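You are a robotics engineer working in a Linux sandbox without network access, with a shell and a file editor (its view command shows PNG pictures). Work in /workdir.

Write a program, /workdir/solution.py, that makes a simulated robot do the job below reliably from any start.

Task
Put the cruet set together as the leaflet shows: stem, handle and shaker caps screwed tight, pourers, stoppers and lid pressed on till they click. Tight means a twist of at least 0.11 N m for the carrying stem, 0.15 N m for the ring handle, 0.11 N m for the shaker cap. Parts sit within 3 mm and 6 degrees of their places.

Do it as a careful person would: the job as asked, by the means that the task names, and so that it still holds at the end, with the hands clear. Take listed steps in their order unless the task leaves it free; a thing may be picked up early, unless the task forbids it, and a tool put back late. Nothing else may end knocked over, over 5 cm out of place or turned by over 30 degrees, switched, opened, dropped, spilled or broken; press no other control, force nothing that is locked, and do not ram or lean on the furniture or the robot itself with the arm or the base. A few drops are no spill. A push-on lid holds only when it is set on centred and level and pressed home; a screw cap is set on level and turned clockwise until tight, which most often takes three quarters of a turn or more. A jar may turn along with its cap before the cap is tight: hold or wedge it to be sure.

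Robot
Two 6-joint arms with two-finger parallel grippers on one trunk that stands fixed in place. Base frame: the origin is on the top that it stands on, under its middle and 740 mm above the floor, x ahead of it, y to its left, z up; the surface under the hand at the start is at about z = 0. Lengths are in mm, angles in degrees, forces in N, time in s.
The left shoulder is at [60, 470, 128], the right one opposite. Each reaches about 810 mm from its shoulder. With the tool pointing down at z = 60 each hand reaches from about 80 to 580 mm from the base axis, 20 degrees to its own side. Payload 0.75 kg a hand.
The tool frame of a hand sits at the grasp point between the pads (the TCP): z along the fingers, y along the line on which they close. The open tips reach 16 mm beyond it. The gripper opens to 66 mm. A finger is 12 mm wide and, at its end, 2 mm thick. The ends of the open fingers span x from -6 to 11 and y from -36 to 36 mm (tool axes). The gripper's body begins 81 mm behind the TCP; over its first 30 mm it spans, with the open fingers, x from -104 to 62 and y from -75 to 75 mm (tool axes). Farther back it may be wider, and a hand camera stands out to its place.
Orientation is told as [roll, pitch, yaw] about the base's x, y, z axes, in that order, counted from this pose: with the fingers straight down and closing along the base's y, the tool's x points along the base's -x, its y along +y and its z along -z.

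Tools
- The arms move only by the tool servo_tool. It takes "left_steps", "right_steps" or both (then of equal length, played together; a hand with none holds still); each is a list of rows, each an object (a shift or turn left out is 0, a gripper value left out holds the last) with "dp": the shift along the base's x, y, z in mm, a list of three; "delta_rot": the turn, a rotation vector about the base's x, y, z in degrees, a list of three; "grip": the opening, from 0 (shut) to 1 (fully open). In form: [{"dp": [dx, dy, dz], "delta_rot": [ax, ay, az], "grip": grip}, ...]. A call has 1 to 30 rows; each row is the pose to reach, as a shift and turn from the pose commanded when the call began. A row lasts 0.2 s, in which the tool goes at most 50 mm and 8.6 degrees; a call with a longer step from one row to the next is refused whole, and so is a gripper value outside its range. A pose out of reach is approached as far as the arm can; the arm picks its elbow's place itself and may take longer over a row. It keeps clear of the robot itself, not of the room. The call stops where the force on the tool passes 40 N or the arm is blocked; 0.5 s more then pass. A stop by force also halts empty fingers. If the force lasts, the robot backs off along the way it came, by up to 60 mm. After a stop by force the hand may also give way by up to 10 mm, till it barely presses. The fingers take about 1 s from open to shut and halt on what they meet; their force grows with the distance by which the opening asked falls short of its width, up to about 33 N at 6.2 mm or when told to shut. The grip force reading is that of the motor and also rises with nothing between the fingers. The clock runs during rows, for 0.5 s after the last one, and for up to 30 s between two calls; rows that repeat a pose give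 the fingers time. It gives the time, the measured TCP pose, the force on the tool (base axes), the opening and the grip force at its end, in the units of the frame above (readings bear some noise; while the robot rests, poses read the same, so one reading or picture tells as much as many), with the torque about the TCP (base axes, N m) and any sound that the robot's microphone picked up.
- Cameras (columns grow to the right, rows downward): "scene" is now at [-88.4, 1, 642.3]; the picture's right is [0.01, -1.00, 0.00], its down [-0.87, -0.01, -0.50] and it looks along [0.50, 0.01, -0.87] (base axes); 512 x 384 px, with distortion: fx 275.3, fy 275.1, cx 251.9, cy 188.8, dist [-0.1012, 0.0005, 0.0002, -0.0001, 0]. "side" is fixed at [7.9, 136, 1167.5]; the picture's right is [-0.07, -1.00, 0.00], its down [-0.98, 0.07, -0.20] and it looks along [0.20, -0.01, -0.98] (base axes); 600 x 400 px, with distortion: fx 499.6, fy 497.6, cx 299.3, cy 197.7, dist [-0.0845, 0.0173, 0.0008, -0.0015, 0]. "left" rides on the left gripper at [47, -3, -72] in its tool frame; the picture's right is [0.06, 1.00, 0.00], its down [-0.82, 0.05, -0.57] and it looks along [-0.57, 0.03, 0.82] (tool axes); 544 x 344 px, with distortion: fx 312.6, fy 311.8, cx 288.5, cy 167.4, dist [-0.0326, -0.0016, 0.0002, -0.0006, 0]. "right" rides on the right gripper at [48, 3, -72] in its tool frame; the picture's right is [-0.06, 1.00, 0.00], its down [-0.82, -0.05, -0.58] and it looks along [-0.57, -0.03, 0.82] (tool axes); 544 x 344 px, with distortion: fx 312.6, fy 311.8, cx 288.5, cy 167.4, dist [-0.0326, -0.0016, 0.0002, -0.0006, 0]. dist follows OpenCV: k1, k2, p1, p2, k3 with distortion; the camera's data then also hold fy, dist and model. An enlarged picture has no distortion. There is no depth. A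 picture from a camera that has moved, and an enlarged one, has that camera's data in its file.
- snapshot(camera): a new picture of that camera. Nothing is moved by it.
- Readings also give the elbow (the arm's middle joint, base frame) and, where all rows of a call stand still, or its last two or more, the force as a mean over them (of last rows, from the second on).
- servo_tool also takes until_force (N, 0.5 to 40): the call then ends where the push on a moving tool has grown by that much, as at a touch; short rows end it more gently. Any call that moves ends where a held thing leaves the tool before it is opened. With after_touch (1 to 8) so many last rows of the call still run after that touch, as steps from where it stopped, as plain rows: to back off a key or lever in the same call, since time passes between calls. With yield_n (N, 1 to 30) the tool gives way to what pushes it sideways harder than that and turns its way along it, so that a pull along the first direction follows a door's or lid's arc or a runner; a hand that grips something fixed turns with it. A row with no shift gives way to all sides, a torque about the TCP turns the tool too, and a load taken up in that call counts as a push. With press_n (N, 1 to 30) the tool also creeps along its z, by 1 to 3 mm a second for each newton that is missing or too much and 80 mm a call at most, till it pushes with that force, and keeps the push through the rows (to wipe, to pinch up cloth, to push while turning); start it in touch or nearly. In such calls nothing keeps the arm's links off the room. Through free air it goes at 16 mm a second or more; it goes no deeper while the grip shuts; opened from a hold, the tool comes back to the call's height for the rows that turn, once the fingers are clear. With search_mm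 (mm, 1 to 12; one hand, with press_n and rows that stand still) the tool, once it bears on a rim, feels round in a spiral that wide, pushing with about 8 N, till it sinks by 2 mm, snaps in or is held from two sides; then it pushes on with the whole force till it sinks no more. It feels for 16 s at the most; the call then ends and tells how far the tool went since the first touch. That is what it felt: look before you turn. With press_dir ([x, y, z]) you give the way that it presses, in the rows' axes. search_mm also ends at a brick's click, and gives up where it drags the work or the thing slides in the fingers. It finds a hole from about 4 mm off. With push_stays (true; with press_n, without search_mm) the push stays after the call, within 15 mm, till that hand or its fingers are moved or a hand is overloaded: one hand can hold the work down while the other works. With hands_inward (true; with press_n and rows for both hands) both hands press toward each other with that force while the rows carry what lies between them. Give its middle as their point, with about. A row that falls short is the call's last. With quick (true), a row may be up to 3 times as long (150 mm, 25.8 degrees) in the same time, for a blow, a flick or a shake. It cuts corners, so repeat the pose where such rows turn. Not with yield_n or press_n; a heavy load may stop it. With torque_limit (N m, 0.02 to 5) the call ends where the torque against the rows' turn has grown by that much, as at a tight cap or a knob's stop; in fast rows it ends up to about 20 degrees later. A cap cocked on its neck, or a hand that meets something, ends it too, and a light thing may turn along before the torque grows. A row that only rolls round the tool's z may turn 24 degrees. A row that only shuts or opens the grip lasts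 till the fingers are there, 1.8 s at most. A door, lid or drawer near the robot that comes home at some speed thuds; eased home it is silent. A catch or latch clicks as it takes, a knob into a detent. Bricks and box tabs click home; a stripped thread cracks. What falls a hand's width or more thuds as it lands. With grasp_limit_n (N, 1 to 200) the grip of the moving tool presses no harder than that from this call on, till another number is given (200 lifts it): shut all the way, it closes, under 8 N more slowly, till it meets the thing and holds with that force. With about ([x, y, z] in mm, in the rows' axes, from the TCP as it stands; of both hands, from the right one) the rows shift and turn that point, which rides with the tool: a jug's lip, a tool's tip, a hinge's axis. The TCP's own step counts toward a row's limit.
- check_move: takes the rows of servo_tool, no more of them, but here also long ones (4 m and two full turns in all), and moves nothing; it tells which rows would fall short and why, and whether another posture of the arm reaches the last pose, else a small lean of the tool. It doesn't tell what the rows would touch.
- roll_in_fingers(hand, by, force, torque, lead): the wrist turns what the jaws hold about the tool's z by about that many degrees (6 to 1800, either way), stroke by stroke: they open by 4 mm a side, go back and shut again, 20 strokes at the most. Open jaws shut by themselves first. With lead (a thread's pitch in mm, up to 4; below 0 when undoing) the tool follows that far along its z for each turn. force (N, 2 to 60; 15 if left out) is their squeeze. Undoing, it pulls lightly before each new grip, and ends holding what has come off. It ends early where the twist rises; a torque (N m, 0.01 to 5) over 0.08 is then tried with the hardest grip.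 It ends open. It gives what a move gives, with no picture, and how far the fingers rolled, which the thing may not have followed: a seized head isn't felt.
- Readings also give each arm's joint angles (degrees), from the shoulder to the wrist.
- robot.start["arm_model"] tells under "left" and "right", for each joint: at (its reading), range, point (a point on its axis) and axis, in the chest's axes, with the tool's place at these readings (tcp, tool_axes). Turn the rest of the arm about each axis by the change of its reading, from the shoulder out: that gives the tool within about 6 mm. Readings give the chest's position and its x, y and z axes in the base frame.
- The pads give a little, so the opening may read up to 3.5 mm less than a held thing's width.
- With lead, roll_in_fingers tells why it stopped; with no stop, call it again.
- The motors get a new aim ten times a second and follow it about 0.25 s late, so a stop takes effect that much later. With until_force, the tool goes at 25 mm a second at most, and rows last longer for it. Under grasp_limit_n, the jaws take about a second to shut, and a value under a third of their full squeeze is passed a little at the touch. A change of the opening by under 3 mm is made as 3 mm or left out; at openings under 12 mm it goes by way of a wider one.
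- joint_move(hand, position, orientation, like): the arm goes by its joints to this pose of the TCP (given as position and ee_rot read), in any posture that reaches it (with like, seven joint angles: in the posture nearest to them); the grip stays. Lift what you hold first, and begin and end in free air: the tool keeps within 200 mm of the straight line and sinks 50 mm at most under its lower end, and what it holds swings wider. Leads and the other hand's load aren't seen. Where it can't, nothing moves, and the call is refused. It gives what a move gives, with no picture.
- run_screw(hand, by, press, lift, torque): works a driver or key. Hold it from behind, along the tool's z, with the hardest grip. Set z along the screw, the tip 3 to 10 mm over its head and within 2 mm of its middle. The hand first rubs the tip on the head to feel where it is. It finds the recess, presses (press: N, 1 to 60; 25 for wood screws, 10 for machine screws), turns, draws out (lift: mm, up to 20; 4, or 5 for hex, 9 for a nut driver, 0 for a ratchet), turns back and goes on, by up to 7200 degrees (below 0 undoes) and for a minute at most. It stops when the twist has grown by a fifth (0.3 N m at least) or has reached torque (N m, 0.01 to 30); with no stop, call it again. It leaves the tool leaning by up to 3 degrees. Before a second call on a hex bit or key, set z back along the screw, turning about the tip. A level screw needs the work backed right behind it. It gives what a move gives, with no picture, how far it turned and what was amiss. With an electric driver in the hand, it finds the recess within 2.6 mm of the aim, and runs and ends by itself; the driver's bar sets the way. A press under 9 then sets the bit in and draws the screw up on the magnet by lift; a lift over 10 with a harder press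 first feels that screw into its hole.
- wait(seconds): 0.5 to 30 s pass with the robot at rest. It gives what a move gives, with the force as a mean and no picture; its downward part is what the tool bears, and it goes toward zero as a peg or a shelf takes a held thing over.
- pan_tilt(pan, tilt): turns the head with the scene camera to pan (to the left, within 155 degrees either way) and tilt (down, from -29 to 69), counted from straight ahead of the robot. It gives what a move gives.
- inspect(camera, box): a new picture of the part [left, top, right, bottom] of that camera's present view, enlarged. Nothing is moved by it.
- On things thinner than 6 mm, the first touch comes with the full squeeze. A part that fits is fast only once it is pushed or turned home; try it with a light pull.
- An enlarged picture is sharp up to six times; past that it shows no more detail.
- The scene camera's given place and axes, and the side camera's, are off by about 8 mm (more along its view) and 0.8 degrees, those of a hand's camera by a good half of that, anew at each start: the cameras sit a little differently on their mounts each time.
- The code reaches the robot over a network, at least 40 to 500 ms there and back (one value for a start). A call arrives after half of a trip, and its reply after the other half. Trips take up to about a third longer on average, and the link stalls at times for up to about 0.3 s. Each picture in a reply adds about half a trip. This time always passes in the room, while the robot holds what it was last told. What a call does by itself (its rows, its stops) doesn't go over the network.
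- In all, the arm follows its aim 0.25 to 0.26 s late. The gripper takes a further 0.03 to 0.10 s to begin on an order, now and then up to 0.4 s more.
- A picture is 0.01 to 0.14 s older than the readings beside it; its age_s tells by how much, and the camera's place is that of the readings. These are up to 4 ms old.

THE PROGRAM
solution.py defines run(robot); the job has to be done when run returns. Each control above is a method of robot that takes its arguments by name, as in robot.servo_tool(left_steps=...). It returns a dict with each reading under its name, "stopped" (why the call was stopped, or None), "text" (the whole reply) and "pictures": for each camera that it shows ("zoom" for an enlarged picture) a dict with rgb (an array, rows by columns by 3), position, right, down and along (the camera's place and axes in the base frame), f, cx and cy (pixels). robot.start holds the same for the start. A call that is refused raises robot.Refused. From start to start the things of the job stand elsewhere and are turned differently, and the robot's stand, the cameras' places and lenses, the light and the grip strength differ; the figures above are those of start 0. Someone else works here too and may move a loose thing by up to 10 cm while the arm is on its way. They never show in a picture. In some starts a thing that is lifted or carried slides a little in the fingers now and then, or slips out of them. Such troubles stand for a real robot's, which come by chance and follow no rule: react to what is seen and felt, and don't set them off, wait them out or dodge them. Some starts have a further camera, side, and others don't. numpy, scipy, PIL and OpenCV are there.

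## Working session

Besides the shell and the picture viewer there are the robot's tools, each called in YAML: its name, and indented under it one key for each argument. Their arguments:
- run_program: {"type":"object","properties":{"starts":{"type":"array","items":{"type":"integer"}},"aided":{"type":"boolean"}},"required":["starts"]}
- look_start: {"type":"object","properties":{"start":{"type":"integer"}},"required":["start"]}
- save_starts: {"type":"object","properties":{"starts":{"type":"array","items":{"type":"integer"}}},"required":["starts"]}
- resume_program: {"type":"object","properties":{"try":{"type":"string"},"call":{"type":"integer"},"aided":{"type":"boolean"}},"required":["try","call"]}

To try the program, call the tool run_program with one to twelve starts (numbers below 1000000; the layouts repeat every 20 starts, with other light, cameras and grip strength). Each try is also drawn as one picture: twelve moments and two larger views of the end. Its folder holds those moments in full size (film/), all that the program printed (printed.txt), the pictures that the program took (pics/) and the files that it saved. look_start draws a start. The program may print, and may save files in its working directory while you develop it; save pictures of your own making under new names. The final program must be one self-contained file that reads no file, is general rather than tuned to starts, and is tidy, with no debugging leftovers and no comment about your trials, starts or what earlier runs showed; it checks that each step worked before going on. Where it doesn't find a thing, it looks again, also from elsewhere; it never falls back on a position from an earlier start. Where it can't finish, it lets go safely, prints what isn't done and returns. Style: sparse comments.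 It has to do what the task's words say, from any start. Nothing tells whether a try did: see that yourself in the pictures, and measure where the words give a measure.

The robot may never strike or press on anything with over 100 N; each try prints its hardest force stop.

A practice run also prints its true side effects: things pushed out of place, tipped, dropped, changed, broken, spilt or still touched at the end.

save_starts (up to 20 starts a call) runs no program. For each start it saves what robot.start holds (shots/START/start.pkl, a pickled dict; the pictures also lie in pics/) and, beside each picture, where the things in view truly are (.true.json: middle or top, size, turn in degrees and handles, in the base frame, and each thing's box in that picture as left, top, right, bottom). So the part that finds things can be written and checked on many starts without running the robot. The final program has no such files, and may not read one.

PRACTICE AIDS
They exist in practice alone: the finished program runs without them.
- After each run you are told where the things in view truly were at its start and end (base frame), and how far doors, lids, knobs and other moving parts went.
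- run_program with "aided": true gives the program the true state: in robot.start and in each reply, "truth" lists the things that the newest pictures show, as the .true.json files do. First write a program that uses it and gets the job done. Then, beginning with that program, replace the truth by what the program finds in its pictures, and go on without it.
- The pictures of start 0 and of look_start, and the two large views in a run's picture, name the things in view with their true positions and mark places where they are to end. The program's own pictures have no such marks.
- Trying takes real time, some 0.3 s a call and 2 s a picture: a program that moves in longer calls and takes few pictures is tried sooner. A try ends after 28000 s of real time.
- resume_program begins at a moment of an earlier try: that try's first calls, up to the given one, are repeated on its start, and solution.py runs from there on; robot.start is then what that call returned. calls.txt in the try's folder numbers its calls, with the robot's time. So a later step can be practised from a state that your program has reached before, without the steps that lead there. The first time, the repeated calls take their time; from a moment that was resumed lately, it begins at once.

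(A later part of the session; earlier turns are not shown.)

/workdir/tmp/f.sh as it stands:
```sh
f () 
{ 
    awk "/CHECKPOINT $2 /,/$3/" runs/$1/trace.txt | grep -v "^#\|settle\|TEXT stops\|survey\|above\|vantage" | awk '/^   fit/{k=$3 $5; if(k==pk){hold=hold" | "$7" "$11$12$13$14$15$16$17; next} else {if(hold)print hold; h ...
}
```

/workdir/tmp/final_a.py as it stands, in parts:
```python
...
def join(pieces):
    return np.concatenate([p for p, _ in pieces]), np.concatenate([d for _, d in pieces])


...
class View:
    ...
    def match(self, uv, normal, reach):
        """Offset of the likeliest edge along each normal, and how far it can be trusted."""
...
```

View /workdir/tmp/a.png

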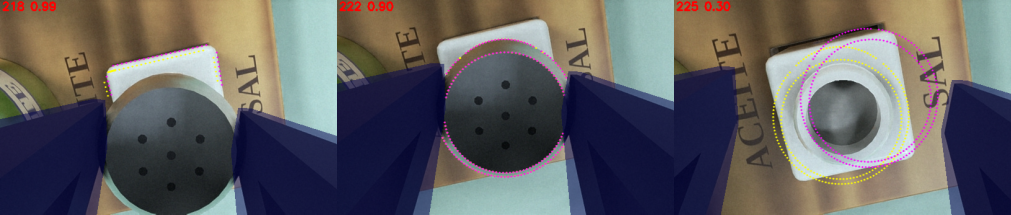

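```bash
cd /workdir && cat > tmp/x.py <<'EOF'
import glob,re,numpy as np,collections
rows=[]
for f in sorted(glob.glob('runs/02[4-8]_*/trace.txt')+glob.glob('runs/03*/trace.txt')):
    L=open(f).read().split('\n'); rim=[]
    for i,l in enumerate(L):
        if l.startswith('CHECKPOINT'): rim=[]
        m=re.match(r'   peck (\S+) \[([^\]]*)\]',l)
        if m: rim.append(float(m[2].split()[2]))
        m=re.match(r'   seated (.* cap) pecks (\d+) \[[^\]]*\] \[([^\]]*)\]',l)
        if m:
            d=np.array(m[3].split(),float)
            calls=[x for x in L[i-8:i] if x.startswith('#')][-4:]; nxt=next(x for x in L[i:] if x.startswith('#'))
            P=[np.array(eval(re.search(r'p=(\[[^\]]*\])',x)[1])) for x in calls+[nxt]]
            r=eval(re.search(r'r=(\[[^\]]*\])',nxt)[1]); Fz=eval(re.search(r'F=(\[[^\]]*\])',calls[-1])[1])[2]
            pl=next(x for x in L[i:] if x.startswith('   placed')); po=re.search(r'cap ([\d.]+) \[([^\]]*)\]',pl)
            y=np.radians(r[2]); u=d[0]*np.cos(y)+d[1]*np.sin(y); v=-d[0]*np.sin(y)+d[1]*np.cos(y)
            rows.append((d[2],f'{f.split("/")[1][:12]} {nxt.split()[3][0]} pitch{r[1]:4.0f} z{d[2]:.1f} uv {u:4.1f} {v:4.1f} rim {np.mean(rim[:-1]) if rim[:-1] else 0:.1f} steps {np.round(np.diff([p[2] for p in P]),1)} F{Fz:.0f} placed {po[1]} [{po[2]}]'))
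rows.sort()
for z,s in rows[::4]+rows[-12:]: print(s)
EOF
python3 - < tmp/x.py
```

```text
027_start253 r pitch   0 z1.2 uv -0.6  0.1 rim 0.0 steps [-0.5 -5.2  0.1] F7 placed 0.46 [-1.2  1.4 -1. ]
030_start336 l pitch  22 z3.7 uv -0.5  1.4 rim 0.0 steps [-3.2  0.  -0.3  0.2] F11 placed 0.88 [0.4 0.2 3.4]
028_start269 l pitch  11 z3.9 uv -0.1  0.6 rim 0.0 steps [-2.9  0.  -0.1 -7.5] F10 placed 0.88 [ 1.2 -1.1  4.2]
024_start189 l pitch   2 z4.1 uv  1.8  0.6 rim 9.5 steps [-2.4 -2.2 -0.1 -5.3] F12 placed 0.88 [-0.1 -0.5  4.6]
024_start184 l pitch  14 z4.2 uv -0.4 -0.6 rim 9.5 steps [-3.9  0.  -0.1  0.1] F13 placed 0.86 [-0.5 -0.3  3.8]
024_start194 l pitch  14 z4.3 uv  1.0  1.0 rim 8.6 steps [-2.2 -0.5  0.  -6.1] F12 placed 0.85 [-0.8  0.1  4.3]
028_start264 l pitch  -9 z4.3 uv  0.8 -0.5 rim 0.0 steps [-2.3 -0.1 -0.1  0.1] F12 placed 0.8 [ 0.9 -0.3  4.5]
024_start198 l pitch  -6 z4.4 uv -0.8  0.1 rim 0.0 steps [-2.4 -1.8 -0.1 -3.9] F8 placed 0.86 [0.1 0.  4.6]
028_start260 r pitch  -3 z4.4 uv -1.0  0.9 rim 9.1 steps [-1.4 -3.5 -0.6 -3. ] F10 placed 0.88 [-2.1  0.3  4.7]
024_start183 l pitch   3 z4.5 uv -0.5  0.5 rim 0.0 steps [-1.5 -0.7 -0.1 -7.2] F14 placed 0.89 [ 0.5 -1.1  4.6]
027_start257 l pitch   4 z4.5 uv -0.5 -1.0 rim 0.0 steps [-4.2 -0.1  0.  -7.5] F14 placed 0.9 [0.6 0.3 4.9]
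027_start245 l pitch  11 z4.7 uv  0.3 -0.9 rim 10.2 steps [-4.5  0.  -0.2  0.2] F8 placed 0.88 [ 0.3 -0.1  4.8]
028_start262 l pitch -10 z4.9 uv  0.7  0.4 rim 0.0 steps [-0.1 -0.1 -0.1 -8.1] F11 placed 0.83 [-0.1  0.5  4.6]
024_start183 r pitch  10 z5.1 uv -0.4 -0.1 rim 0.0 steps [-2.5 -2.4 -0.2 -3.8] F11 placed 0.89 [ 0.5 -0.1  5.1]
026_start227 l pitch   4 z5.2 uv -0.9 -0.0 rim 0.0 steps [-1.6 -0.1 -0.1 -7. ] F12 placed 0.84 [-0.4  0.4  5.1]
028_start265 r pitch   0 z5.2 uv  0.4  0.5 rim 0.0 steps [-2.9 -0.2 -0.1  0.2] F12 placed 0.91 [ 0.3 -0.7  5.4]
028_start262 r pitch  -4 z5.4 uv -1.4 -0.6 rim 0.0 steps [-1.5 -0.3  0.   0. ] F13 placed 0.87 [1.1 1.2 6. ]
026_start238 r pitch  -2 z5.6 uv  0.2  0.0 rim 0.0 steps [-1.7  0.   0.  -6.8] F13 placed 0.78 [-0.1  0.2  6.8]
026_start229 r pitch  -4 z5.8 uv -0.4  0.4 rim 0.0 steps [-1.  -0.1  0.  -5.7] F13 placed 0.89 [-0.5  0.7  5.6]
027_start252 r pitch  10 z5.9 uv -0.1 -0.4 rim 0.0 steps [-0.7  0.  -0.2  0.1] F16 placed 0.89 [-0.1  1.2  6.8]
030_start338 r pitch   7 z5.9 uv -0.3 -0.1 rim 0.0 steps [-2.1  0.  -0.1 -5.9] F12 placed 0.84 [-0.5  0.3  6.9]
030_start336 r pitch   1 z6.0 uv -0.2  0.6 rim 0.0 steps [-2.1 -0.1 -0.1 -6.4] F14 placed 0.84 [-1.   0.7  7. ]
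030_start333 r pitch   1 z6.2 uv  0.4  0.8 rim 0.0 steps [-0.8 -0.2  0.   0.1] F14 placed 0.84 [-0.  -0.2  7.4]
030_start307 r pitch   6 z6.5 uv -1.9  0.1 rim 0.0 steps [ 0.  -0.1  0.2  0.2] F18 placed 0.88 [-0.2  1.   7.4]
024_start185 r pitch   0 z6.0 uv  0.6  0.5 rim 0.0 steps [-0.8 -0.1  0.  -0.2] F13 placed 0.84 [0.2 0.4 6.3]
024_start189 r pitch  -8 z6.0 uv  0.0  0.7 rim 8.3 steps [-1.3 -1.  -0.4 -5.2] F11 placed 0.83 [-0.3  0.8  6.1]
027_start241 r pitch   9 z6.0 uv -0.5  0.1 rim 0.0 steps [-1.8 -0.1 -0.1 -6.9] F15 placed 0.87 [ 1.  -0.2  6.9]
030_start336 r pitch   1 z6.0 uv -0.2  0.6 rim 0.0 steps [-2.1 -0.1 -0.1 -6.4] F14 placed 0.84 [-1.   0.7  7. ]
024_start198 r pitch  -2 z6.2 uv -0.2  0.4 rim 0.0 steps [ 0.  -0.2  0.  -8.7] F13 placed 0.8 [-0.8  0.3  7.3]
026_start227 r pitch   5 z6.2 uv  0.0  0.5 rim 0.0 steps [-2.3  0.  -0.1  0.1] F17 placed 0.86 [-0.3  0.3  7.3]
028_start269 r pitch  -7 z6.2 uv  0.4  0.1 rim 9.4 steps [-3.  -1.1 -0.3 -4.7] F12 placed 0.82 [-0.2  0.3  6.4]
030_start333 r pitch   1 z6.2 uv  0.4  0.8 rim 0.0 steps [-0.8 -0.2  0.   0.1] F14 placed 0.84 [-0.  -0.2  7.4]
026_start232 r pitch  10 z6.3 uv -0.6 -1.0 rim 0.0 steps [-0.1 -0.1 -0.2  0. ] F16 placed 0.87 [0.4 0.7 8. ]
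028_start264 r pitch  13 z6.3 uv  0.4 -0.7 rim 0.0 steps [-1.2 -0.1 -0.1 -7. ] F13 placed 0.85 [ 0.  -0.1  7.9]
030_start309 r pitch  -2 z6.3 uv  0.2  0.4 rim 0.0 steps [-0.1 -0.1 -0.2 -7.7] F14 placed 0.8 [-0.3  0.4  6.5]
030_start307 r pitch   6 z6.5 uv -1.9  0.1 rim 0.0 steps [ 0.  -0.1  0.2  0.2] F18 placed 0.88 [-0.2  1.   7.4]
```

```bash
cd /workdir && cat > tmp/x.py <<'EOF'
import glob,re,numpy as np,collections
D=collections.defaultdict(list)
for f in sorted(glob.glob('runs/02[4-8]_*/trace.txt')+glob.glob('runs/03*/trace.txt')):
    L=open(f).read().split('\n'); rim=[]
    for i,l in enumerate(L):
        if l.startswith('CHECKPOINT'): rim=[]
        m=re.match(r'   aim \[[^\]]*\] \[[^\]]*\] \[([^\]]*)\]',l)
        if m: gz=float(m[1].split()[2])
        m=re.match(r'   peck (\S+) \[([^\]]*)\]',l)
        if m: rim.append(float(m[2].split()[2]))
        m=re.match(r'   seated (.*) pecks (\d+) \[[^\]]*\] \[([^\]]*)\]',l)
        if m:
            z=float(m[3].split()[2]); pl=next((x for x in L[i:] if x.startswith('   placed')),None)
            if not pl: continue
            po=re.search(r' ([\d.]+) \[([^\]]*)\]',pl); tr=re.search(r'z(-?\d+)-(\d+)',pl)
            D[m[1]].append((gz,z,gz+z,float(po[2].split()[2]),float(tr[1]),np.mean(rim[:-1]) if rim[:-1] else np.nan,int(m[2])))
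for k,v in D.items():
    v=np.array(v); med=np.nanmedian(v,0); sd=1.48*np.nanmedian(abs(v-med),0)
    print(f'{k:16}',len(v),' '.join(f'{n} {a:.1f}±{b:.1f}' for n,a,b in zip('goal seated abs placed true rim'.split(),med,sd)),'pecks mean %.1f max %d'%(v[:,6].mean(),v[:,6].max()))
EOF
python3 - < tmp/x.py
```

```text
Traceback (most recent call last):
  File "<stdin>", line 16, in <module>
NameError: name 'gz' is not defined. Did you mean: 'z'?
```

```bash
cd /workdir && sed -i 's/02\[4-8\]/02[6-8]/; s/rim=\[\]$/rim=[]; gz=np.nan/' tmp/x.py && python3 - < tmp/x.py
```

```text
stem             50 goal 34.9±0.3 seated 4.0±0.5 abs 38.9±0.7 placed 4.2±0.4 true 39.0±0.0 rim 10.9±0.6 pecks mean 2.2 max 12
oil cruet        45 goal 12.8±0.6 seated 0.9±0.4 abs 13.6±0.6 placed 1.3±0.3 true 13.0±0.0 rim 21.5±0.9 pecks mean 2.2 max 16
vinegar cruet    45 goal 13.0±0.7 seated 1.0±0.4 abs 14.0±0.4 placed 1.3±0.4 true 13.0±0.0 rim 21.2±0.9 pecks mean 1.2 max 4
oil pourer       43 goal 106.7±0.4 seated 0.5±0.6 abs 107.1±0.6 placed 0.5±0.4 true 107.0±0.0 rim 10.9±0.5 pecks mean 2.1 max 11
vinegar pourer   40 goal 94.3±0.3 seated 0.0±0.6 abs 94.3±0.6 placed 0.3±0.7 true 94.0±0.0 rim 11.1±0.7 pecks mean 1.5 max 8
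oil stopper      40 goal 129.1±0.4 seated 0.6±0.5 abs 129.8±0.7 placed 0.6±0.7 true 130.0±0.0 rim 13.3±0.7 pecks mean 3.2 max 11
vinegar stopper  40 goal 116.5±0.4 seated 0.4±0.4 abs 117.2±0.4 placed 0.6±0.4 true 117.0±0.0 rim 13.1±0.3 pecks mean 2.1 max 13
salt shaker      39 goal 12.9±0.8 seated 0.6±0.4 abs 13.5±0.7 placed 0.3±0.3 true 13.0±0.0 rim 21.7±0.7 pecks mean 2.4 max 12
pepper shaker    38 goal 13.1±0.4 seated 0.0±0.4 abs 13.2±0.4 placed 0.3±0.3 true 13.0±0.0 rim 20.3±0.4 pecks mean 1.9 max 16
salt cap         37 goal 65.3±0.6 seated 4.3±0.4 abs 69.7±0.4 placed 4.5±0.6 true 70.0±0.0 rim 9.6±0.4 pecks mean 1.6 max 5
pepper cap       36 goal 64.2±0.7 seated 5.7±0.7 abs 69.9±0.4 placed 6.3±1.0 true 70.0±0.0 rim 9.3±0.2 pecks mean 1.2 max 7
pot              36 goal 12.9±0.7 seated 0.9±0.5 abs 13.5±0.7 placed 0.8±0.3 true 13.0±0.0 rim 21.8±1.0 pecks mean 2.3 max 14
lid              33 goal 74.8±0.3 seated 1.4±0.3 abs 76.2±0.3 placed 1.7±0.1 true 76.0±0.0 rim 8.1±0.1 pecks mean 1.2 max 4
ring             29 goal 155.5±0.4 seated 3.8±0.4 abs 159.3±0.6 placed 4.5±0.7 true 159.0±0.0 rim 10.0±1.2 pecks mean 1.6 max 6
```

```bash
cd /workdir && . tmp/f.sh; f 030_start300 "vinegar_(pourer|cruet)" "CHECKPOINT oil_stopper" 200 | grep -B3 "SETBACK" | head -20; echo ======; f 030_start333 salt_shaker "CHECKPOINT pepper_sh" 200 | grep -v "seek.* 0.0 \|aim\|peck" | head -44
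```

```text
   fit 82 VINEGAR_POURER call 307 share 0.94 n 196 moved [-0.   0.  -0.  -0.1  0.1  0.1] at [ 281.6 -303.4   45.7] | 0.94 [-0.0.-0.-0.10.10.1]at | 0.94 [-0.0.0.-0.20.10.1]at
   fit 85 VINEGAR_POURER call 310 share 0.86 n 255 moved [ 0.1 -0.3 -0.1 -0.  -0.   0. ] at [320.8 -22.6 128.9] | 0.86 [0.1-0.3-0.1-0.-0.0. | 0.86 [0.1-0.3-0.1-0.-0.-0.
   fit 88 VINEGAR call 311 share 0.00 n 0 moved [0. 0. 0. 0. 0. 0.] at [320.5 -21.7  13. ]
SETBACK the vinegar cruet is not where it was seen
--
   fit 89 VINEGAR_POURER call 321 share 0.93 n 219 moved [ 0.2 -0.1 -0.2 -0.  -0.1 -0. ] at [ 240.6 -537.2  216.5] | 0.93 [0.2-0.1-0.2-0.-0.1-0. | 0.93 [0.2-0.1-0.2-0.-0.1-0.
   fit 92 VINEGAR_POURER call 323 share 0.86 n 252 moved [ 0.  -0.2 -0.  -0.1 -0.1  0. ] at [321.  -22.2 129. ] | 0.86 [0.-0.2-0.-0.1-0.10. | 0.86 [0.-0.2-0.-0.1-0.10.
   fit 95 VINEGAR call 324 share 0.00 n 0 moved [0. 0. 0. 0. 0. 0.] at [320.5 -21.6  13. ]
SETBACK the vinegar cruet is not where it was seen
--
   peck -5.0 [ 0.7  0.9 11.7] mouth 12.0
   fit 109 VINEGAR_POURER call 358 share 0.86 n 254 moved [-0.  0. -0. -0.  0. -0.] at [317.5 -15.6 130. ] | 0.86 [-0.0.-0.-0.0.-0.]at | 0.86 [-0.0.-0.-0.0.-0.]at
   fit 112 VINEGAR call 359 share 0.00 n 0 moved [0. 0. 0. 0. 0. 0.] at [318.7 -15.7  13. ]
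SETBACK the vinegar cruet is not where it was seen
======
CHECKPOINT salt_shaker call 627 t 1045.0
SURVEY call 634 t 1051.5 cpu 2.9 unknown [] off []
CHOOSE salt shaker left 1.7 1.7 15 [236.7 311.5  58.6 -89.2   0.   15. ]  False
   fit 171 SHAKER call 637 share 0.17 n 284 moved [ 0.3 -1.9 -0.7 -0.  -0.1 -0.1] at [237.  314.2   3.3]
SETBACK the salt shaker is not where it was seen
   seek salt shaker 0.37 (array([225.3, 306. ,   4. ]), array([-0.,  0.,  1.])) <salt shaker 238,312 z4-66 y-90 t0 err [-12.8  -5.9   0. ]>
   seek salt shaker 0.25 (array([285.3, 290.7,   4. ]), array([-0.,  0.,  1.])) <salt shaker 238,312 z4-66 y-90 t0 err [ 47.3 -21.3   0. ]>
SURVEY call 645 t 1069.3 cpu 14.2 unknown ['salt shaker'] off []
   seek salt shaker 0.18 (array([239.9, 301.3,   4. ]), array([0., 0., 1.])) <salt shaker 238,312 z4-66 y-90 t0 err [  1.9 -10.7   0. ]>
   seek salt shaker 0.2 (array([329.4, 383. ,  16.1]), array([-1., -0.,  0.])) <salt shaker 238,312 z4-66 y-90 t0 err [ 60.4  70.6 -18.9]>
   seek salt shaker 0.22 (array([ 207.1, -169.3,    4. ]), array([-0.,  0.,  1.])) <salt shaker 238,312 z4-66 y-90 t0 err [ -30.9 -481.3   -0. ]>
   seek salt shaker 0.24 (array([ 200.6, -207. ,   16.3]), array([-1.,  0.,  0.])) <salt shaker 238,312 z4-66 y-90 t0 err [ -68.4 -518.6  -17.9]>
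   seek salt shaker 0.27 (array([356.3, 163.3,   4. ]), array([-0., -0.,  1.])) <salt shaker 238,312 z4-66 y-90 t0 err [ 118.3 -148.8   -0. ]>
   seek salt shaker 0.32 (array([347.6, 144.8,  20.7]), array([-0.,  1.,  0.])) <salt shaker 238,312 z4-66 y-90 t0 err [ 109.2 -136.2  -13. ]>
   seek salt shaker 0.31 (array([ 360.9, -166. ,    4.1]), array([-0., -0.,  1.])) <salt shaker 238,312 z4-66 y-90 t0 err [ 122.9 -478.     0.1]>
   seek salt shaker 0.31 (array([ 360.9, -166. ,    4.1]), array([-0., -0.,  1.])) <salt shaker 238,312 z4-66 y-90 t0 err [ 122.9 -478.     0.1]>
   seek salt shaker 0.33 (array([245.7, 330.3,   3.9]), array([-0.,  0.,  1.])) <salt shaker 238,312 z4-66 y-90 t0 err [ 7.7 18.4 -0.1]>
   seek salt shaker 0.33 (array([245.7, 330.3,   3.9]), array([-0.,  0.,  1.])) <salt shaker 238,312 z4-66 y-90 t0 err [ 7.7 18.4 -0.1]>
   seek salt shaker 0.26 (array([ 203.1, -320. ,    4.1]), array([0., 0., 1.])) <salt shaker 238,312 z4-66 y-90 t0 err [ -34.9 -632.     0.1]>
   seek salt shaker 0.18 (array([ 338.8, -338.6,   21.9]), array([ 1., -0.,  0.])) <salt shaker 238,312 z4-66 y-90 t0 err [ 131.8 -650.6  -13.1]>
   seek salt shaker 0.36 (array([231.6, 372.4,   0.1]), array([-0., -0.,  1.])) <salt shaker 238,312 z4-66 y-90 t0 err [-6.4 60.4 -3.9]>
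   seek salt shaker 0.34 (array([197.3, 372.2,  18. ]), array([ 1., -0., -0.])) <salt shaker 238,312 z4-66 y-90 t0 err [ -9.7  59.5 -17. ]>
   seek salt shaker 0.37 (array([ 207.9, -171.7,    4.1]), array([-0.,  0.,  1.])) <salt shaker 238,312 z4-66 y-90 t0 err [ -30.1 -483.7    0.1]>
   seek salt shaker 0.31 (array([ 201.8, -366.8,   18.4]), array([ 1., -0., -0.])) <salt shaker 238,312 z4-66 y-90 t0 err [  -5.2 -679.4  -16.9]>
   seek salt shaker 0.37 (array([211.5, 162.3,   4.1]), array([-0.,  0.,  1.])) <salt shaker 238,312 z4-66 y-90 t0 err [ -26.6 -149.6    0.1]>
   seek salt shaker 0.28 (array([200. , 165.4,  21.3]), array([1., 0., 0.])) <salt shaker 238,312 z4-66 y-90 t0 err [  -7.  -146.2  -13.4]>
   seek salt shaker 0.27 (array([ 222.5, -166.3,    4. ]), array([ 0., -0.,  1.])) <salt shaker 238,312 z4-66 y-90 t0 err [ -15.5 -478.3    0. ]>
   seek salt shaker 0.26 (array([ 258.9, -165.9,   21.7]), array([-1.,  0., -0.])) <salt shaker 238,312 z4-66 y-90 t0 err [ -10.1 -477.9  -13.6]>
   seek salt shaker 0.41 (array([200.2, 320.4,   4.1]), array([-0.,  0.,  1.])) <salt shaker 238,312 z4-66 y-90 t0 err [-37.9   8.4   0.1]>
   seek salt shaker 0.45 (array([186.7, 341.9,  20.3]), array([1., 0., 0.])) <salt shaker 238,312 z4-66 y-90 t0 err [-20.4  30.2 -13.9]>
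CHOOSE salt shaker left 5.9 5.9 58 [ 234.7  342.3   32.8 -179.5    0.   -30.5]  False
   options [(0.25, -102), (0.21, 1), (0.21, 145), (0.2, -5), (0.2, -150), (0.19, 129)]
   fit 172 SHAKER call 686 share 0.25 n 221 moved [ 4.3 -2.  -1.2  0.7 -1.6  5.2] at [228.4 370.5  19.8]
SETBACK the salt shaker is not where it was seen
   seek salt shaker 0.37 (array([230.2, 303.8,   4. ]), array([ 0., -0.,  1.])) <salt shaker 239,307 z4-66 y-99 t0 err [-8.8 -3.2  0. ]>
   seek salt shaker 0.26 (array([224.8, 293. ,  10. ]), array([0.2, 0.2, 1. ])) <salt shaker 239,307 z4-66 y-99 t0 err [-8.8 -6.3  4.6]>
SURVEY call 695 t 1206.8 cpu 16.8 unknown ['salt shaker'] off []
   seek salt shaker 0.18 (array([300.1, 163.1,   4. ]), array([-0.,  0.,  1.])) <salt shaker 239,307 z4-66 y-99 t0 err [  61.1 -143.9   -0. ]>
   seek salt shaker 0.21 (array([331.5, 382.7,  16.5]), array([-1., -0., -0.])) <salt shaker 239,307 z4-66 y-99 t0 err [ 61.5  75.3 -18.6]>
   seek salt shaker 0.2 (array([ 205.2, -164.3,    4. ]), array([ 0., -0.,  1.])) <salt shaker 239,307 z4-66 y-99 t0 err [ -33.8 -471.3    0. ]>
   seek salt shaker 0.23 (array([ 200.3, -214.1,   15.9]), array([-1.,  0.,  0.])) <salt shaker 239,307 z4-66 y-99 t0 err [ -69.7 -520.9  -18.5]>
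   seek salt shaker 0.2 (array([302.4, 132.5,   0. ]), array([-0.,  0.,  1.])) <salt shaker 239,307 z4-66 y-99 t0 err [  63.4 -174.5   -4. ]>
   seek salt shaker 0.28 (array([341.8, 203.2,  23.7]), array([ 0. , -1. , -0.1])) <salt shaker 239,307 z4-66 y-99 t0 err [ 103.2 -134.8  -13.3]>
   seek salt shaker 0.32 (array([ 359.1, -166.2,    4.1]), array([-0.,  0.,  1.])) <salt shaker 239,307 z4-66 y-99 t0 err [ 120.1 -473.2    0.1]>
```

```bash
cd /workdir && grep -B4 "fit 88 VINEGAR\|fit 112 VINEGAR" runs/030_start300/trace.txt | grep -v "^   fit" | cut -c1-200; for s in 333 335 338 309 332; do echo $s; grep -B1 "SETBACK the .* shaker is not where it was seen" runs/030_start$s/trace.txt | grep fit | cut -c1-120; done; python3 showfit.py 030_start300 tmp/a.png 3 0.7 88 112 030_start333:171
```

```text
   vantage [0. 0. 0.]
--
   vantage [0. 0. 0.]
333
   fit 171 SHAKER call 637 share 0.17 n 284 moved [ 0.3 -1.9 -0.7 -0.  -0.1 -0.1] at [237.  314.2   3.3]
   fit 172 SHAKER call 686 share 0.25 n 221 moved [ 4.3 -2.  -1.2  0.7 -1.6  5.2] at [228.4 370.5  19.8]
   fit 173 SHAKER call 729 share 0.21 n 260 moved [-7.2 -6.2  5.3  4.7 -9.3  7.4] at [216.6 365.9  26.3]
   fit 174 SHAKER call 741 share 0.24 n 350 moved [ 0.5 -2.6 -0.6 -0.4 -0.2  0.3] at [236.  301.5   3.4]
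   fit 175 SHAKER call 772 share 0.16 n 284 moved [ -4.2 -11.9   0.2  -0.   -0.    8.8] at [227.3 359.2   0.3]
335
   fit 159 SHAKER call 576 share 0.35 n 270 moved [ 1.2 -0.8  4.3  5.2  1.2 -1.8] at [268.5 411.   25.3]
   fit 160 SHAKER call 601 share 0.34 n 289 moved [ 0.4 -1.5  2.8  1.7  2.9 -0.9] at [268.1 410.4  23.8]
   fit 161 SHAKER call 721 share 0.29 n 156 moved [ 2.5  4.  -0.  -0.8  0.5 -1.1] at [ 303.8 -109.2   21. ]
338
   fit 289 SHAKER call 899 share 0.13 n 221 moved [-0.8 -4.9 -0.3  0.   0.   1. ] at [246.3 259.7   3.6]
309
   fit 171 SHAKER call 589 share 0.08 n 318 moved [ 2.  -5.5 -0.3 -0.   0.   0.4] at [208.8 314.3   3.6]
332
   fit 174 SHAKER call 587 share 0.12 n 301 moved [ 5.6 15.2  1.1 -0.   0.  -8.2] at [ 204.9 -296.6    5. ]
```

View /workdir/tmp/a.png

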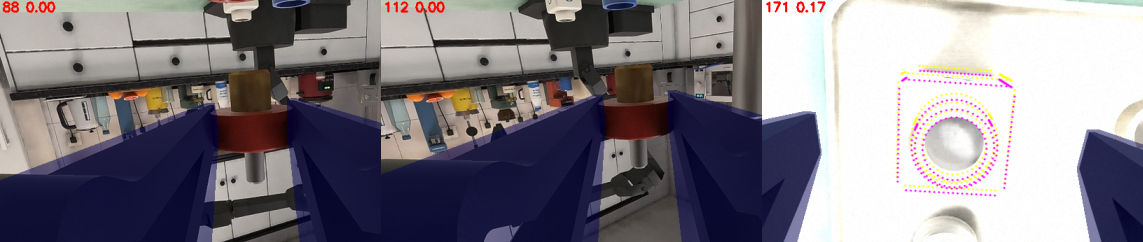

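```bash
cd /workdir && python3 showfit.py 030_start338 tmp/a.png 4 0.55 289 030_start309:171 030_start335:159 161 030_start333:174 030_start339:$(grep -B3 "SETBACK the pepper shaker has shifted" runs/030_start339/trace.txt | awk '/^   fit/{print $2}' | head -1) 030_start337:$(grep -B1 "SETBACK the vinegar pourer is not where" runs/030_start337/trace.txt | awk '/^   fit/{print $2}' | head -1) $(grep -B1 "SETBACK the vinegar pourer is not where" runs/030_start337/trace.txt | awk '/^   fit/{print $2}' | tail -1); grep "CHOOSE vinegar pourer" runs/030_start300/trace.txt | cut -c1-200; for s in 338 309; do grep -A3 "SETBACK the salt shaker is not where" runs/030_start$s/trace.txt | grep -v "^#" | head -0; grep "seek salt" runs/030_start$s/trace.txt | sed -n 2p | cut -c1-200; done; . tmp/f.sh; f 030_start337 vinegar_pourer ZZZ 200 | sed -n '/DROP/,$p' | grep -v "seek.* 0.0 " | head -12
```

```text
CHOOSE vinegar pourer right 11.9 11.9 73 [ 276.6 -323.6   28.6 -123.4   -9.    17.2]  False
CHOOSE vinegar pourer left 9.4 9.4 73 [ 161.2 -177.5   25.2 -139.7   17.   -17. ]  False
   seek salt shaker 0.56 (array([242.9, 252. ,   3.9]), array([-0.,  0.,  1.])) <salt shaker 246,257 z4-66 y-89 t0 err [-3.1 -5.  -0.1]>
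   seek salt shaker 0.51 (array([212.3, 322.4,   3.9]), array([-0., -0.,  1.])) <salt shaker 203,315 z4-66 y-94 t0 err [ 9.3  7.4 -0.1]>
DROP vinegar pourer 2 [ 378.2 -358.6   60.8]
SETBACK the vinegar pourer has slipped out of the fingers
   seek vinegar pourer 0.58 (array([ 377.7, -359.7,    4. ]), array([-0.,  0.,  1.])) <vinegar pourer 370,-358 z6-52 y-100 t21 err [ 7.7 -1.7 -6.4]>
   seek vinegar pourer 0.65 (array([ 369.8, -353.7,   29. ]), array([ 0.6, -0.5, -0.6])) <vinegar pourer 370,-358 z6-52 y-100 t21 err [ 11.7  -4.6 -11.2]>
SURVEY call 348 t 712.5 cpu 3.9 unknown [] off [('vinegar pourer', '<vinegar pourer 370,-358 z6-52 y-100 t21 err [ 11.7  -4.6 -11.2]>')]
CHOOSE vinegar pourer right 11.6 15.9 95 [ 385.6 -365.5   29.5  143.1    0.   -32. ]  (array([ 217.5, -133.6,   13.4]), array([-0.9, -0.3,  0. ]))
   options [(0.22, 60), (0.22, -120), (0.18, 100), (0.18, -160), (0.17, 137), (0.16, 114)]
   fit 87 VINEGAR_POURER call 351 share 0.22 n 250 moved [-3.  -3.7  0.9  2.  -1.   2.4] at [ 369.4 -382.5   18.3]
SETBACK the vinegar pourer is not where it was seen
   seek vinegar pourer 0.59 (array([ 377.8, -359.7,    4. ]), array([-0.,  0.,  1.])) <vinegar pourer 370,-358 z6-52 y-100 t21 err [ 7.8 -1.7 -6.4]>
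   seek vinegar pourer 0.64 (array([ 369.8, -353.7,   29. ]), array([ 0.6, -0.5, -0.6])) <vinegar pourer 370,-358 z6-52 y-100 t21 err [ 11.8  -4.6 -11.2]>
SURVEY call 359 t 756.6 cpu 5.8 unknown [] off [('vinegar pourer', '<vinegar pourer 370,-358 z6-52 y-100 t21 err [ 11.8  -4.6 -11.2]>')]
```

View /workdir/tmp/a.png

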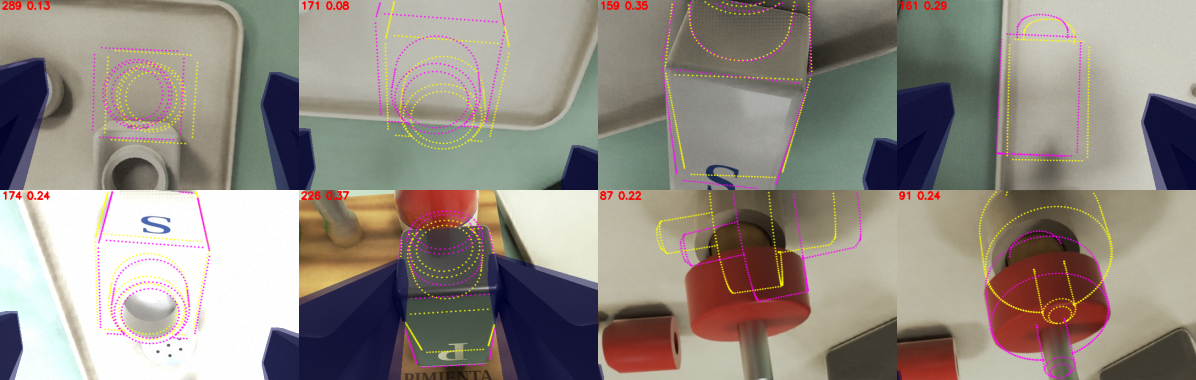

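```bash
cd /workdir && for s in 332 338 339; do echo == $s; awk '/DROP ring/,0' runs/030_start$s/trace.txt | grep "DROP\|CHOOSE\|found\|SETBACK\|fit .* RING\|seek ring\|n=3 \[0.0\]" | head -$([ $s = 339 ] && echo 16 || echo 11) | cut -c1-205; done
```

```text
== 332
DROP ring 2 [ 375.2 -195.1   60.3]
#918 t=1637.4 servo_tool right n=3 [0.0]  -> p=[374.2, -196.0, 180.0] r=[-1.4, -12.7, -89.1] F=[2.1, 1.5, -4.0] M=[-0.15, 0.03, -0.07] w=0.0 g=25.5 
SETBACK the ring has slipped out of the fingers
   seek ring 0.49 (array([448.3,  55.7,  -0.1]), array([ 0., -0.,  1.])) <ring 379,-161 z3-28 y143 t85 err [ 69.3 216.7  14.9]>
   seek ring 0.49 (array([448.3,  55.7,  -0.1]), array([ 0., -0.,  1.])) <ring 379,-161 z3-28 y143 t85 err [ 69.3 216.7  14.9]>
CHOOSE ring left 6.8 6.8 20 [445.5  55.6  20.6   1.4   0.  -20. ]  False
   fit 273 RING call 929 share 0.39 n 212 moved [ 7.9 10.2  2.   0.  -0.   0.4] at [456.2  65.9   1.9]
   found [ 7.9 10.2  2.   0.   0.   0.4] <ring 379,-161 z3-28 y143 t85 err [ 77.2 226.9  16.9]>
#935 t=1679.0 servo_tool left n=3 [0.0]  -> p=[450.0, 59.1, 25.0] r=[1.5, -22.5, -0.2] F=[-6.9, 9.8, 1.5] M=[-0.05, -0.02, -0.12] w=0.0 g=25.8 
SETBACK the ring is not between the fingers
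   seek ring 0.38 (array([ 351. , -159.8,    3.9]), array([ 0., -0.,  1.])) <ring 379,-161 z3-28 y143 t85 err [-28.    1.2  18.9]>
== 338
DROP ring 6 [ 394.1 -121.4   83.2]
#1295 t=2047.8 servo_tool right n=3 [0.0]  -> p=[394.5, -126.7, 205.9] r=[-3.0, 14.3, 126.3] F=[-7.3, -10.1, -4.1] M=[0.08, -0.01, 0.06] w=0.0 g=24.2 
SETBACK the ring has slipped out of the fingers
   seek ring 0.36 (array([328.6,  85.4,   0.1]), array([-0.,  0.,  1.])) <ring 418,-53 z-6-19 y153 t97 err [-89.4 138.4  23.1]>
   seek ring 0.42 (array([ 198.5, -178.2,    4.6]), array([-0. ,  0.3,  0.9])) <ring 418,-53 z-6-19 y153 t97 err [-221.  -115.8   26.1]>
CHOOSE ring left 12.3 12.3 5 [ 197.9 -171.6   24.5    8.9  -18.4   -5. ]  False
   fit 404 RING call 1307 share 0.45 n 189 moved [ 5.3  2.6 -0.8  1.4  2.  -4.9] at [ 203.7 -175.6    3.8]
   found [  5.3   2.6  -0.8   1.6   0.1 -10.8] <ring 418,-53 z-6-19 y153 t97 err [-214.  -113.9   25.5]>
#1314 t=2091.4 servo_tool left n=3 [0.0]  -> p=[200.0, -167.1, 28.7] r=[-17.6, 1.7, 0.6] F=[4.3, -15.4, 1.5] M=[0.44, 0.03, 0.09] w=4.4 g=31.0 
SETBACK the ring is not between the fingers
   seek ring 0.33 (array([251.8,  89.1,   0. ]), array([ 0., -0.,  1.])) <ring 418,-53 z-6-19 y153 t97 err [-166.2  142.1   23. ]>
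== 339
```

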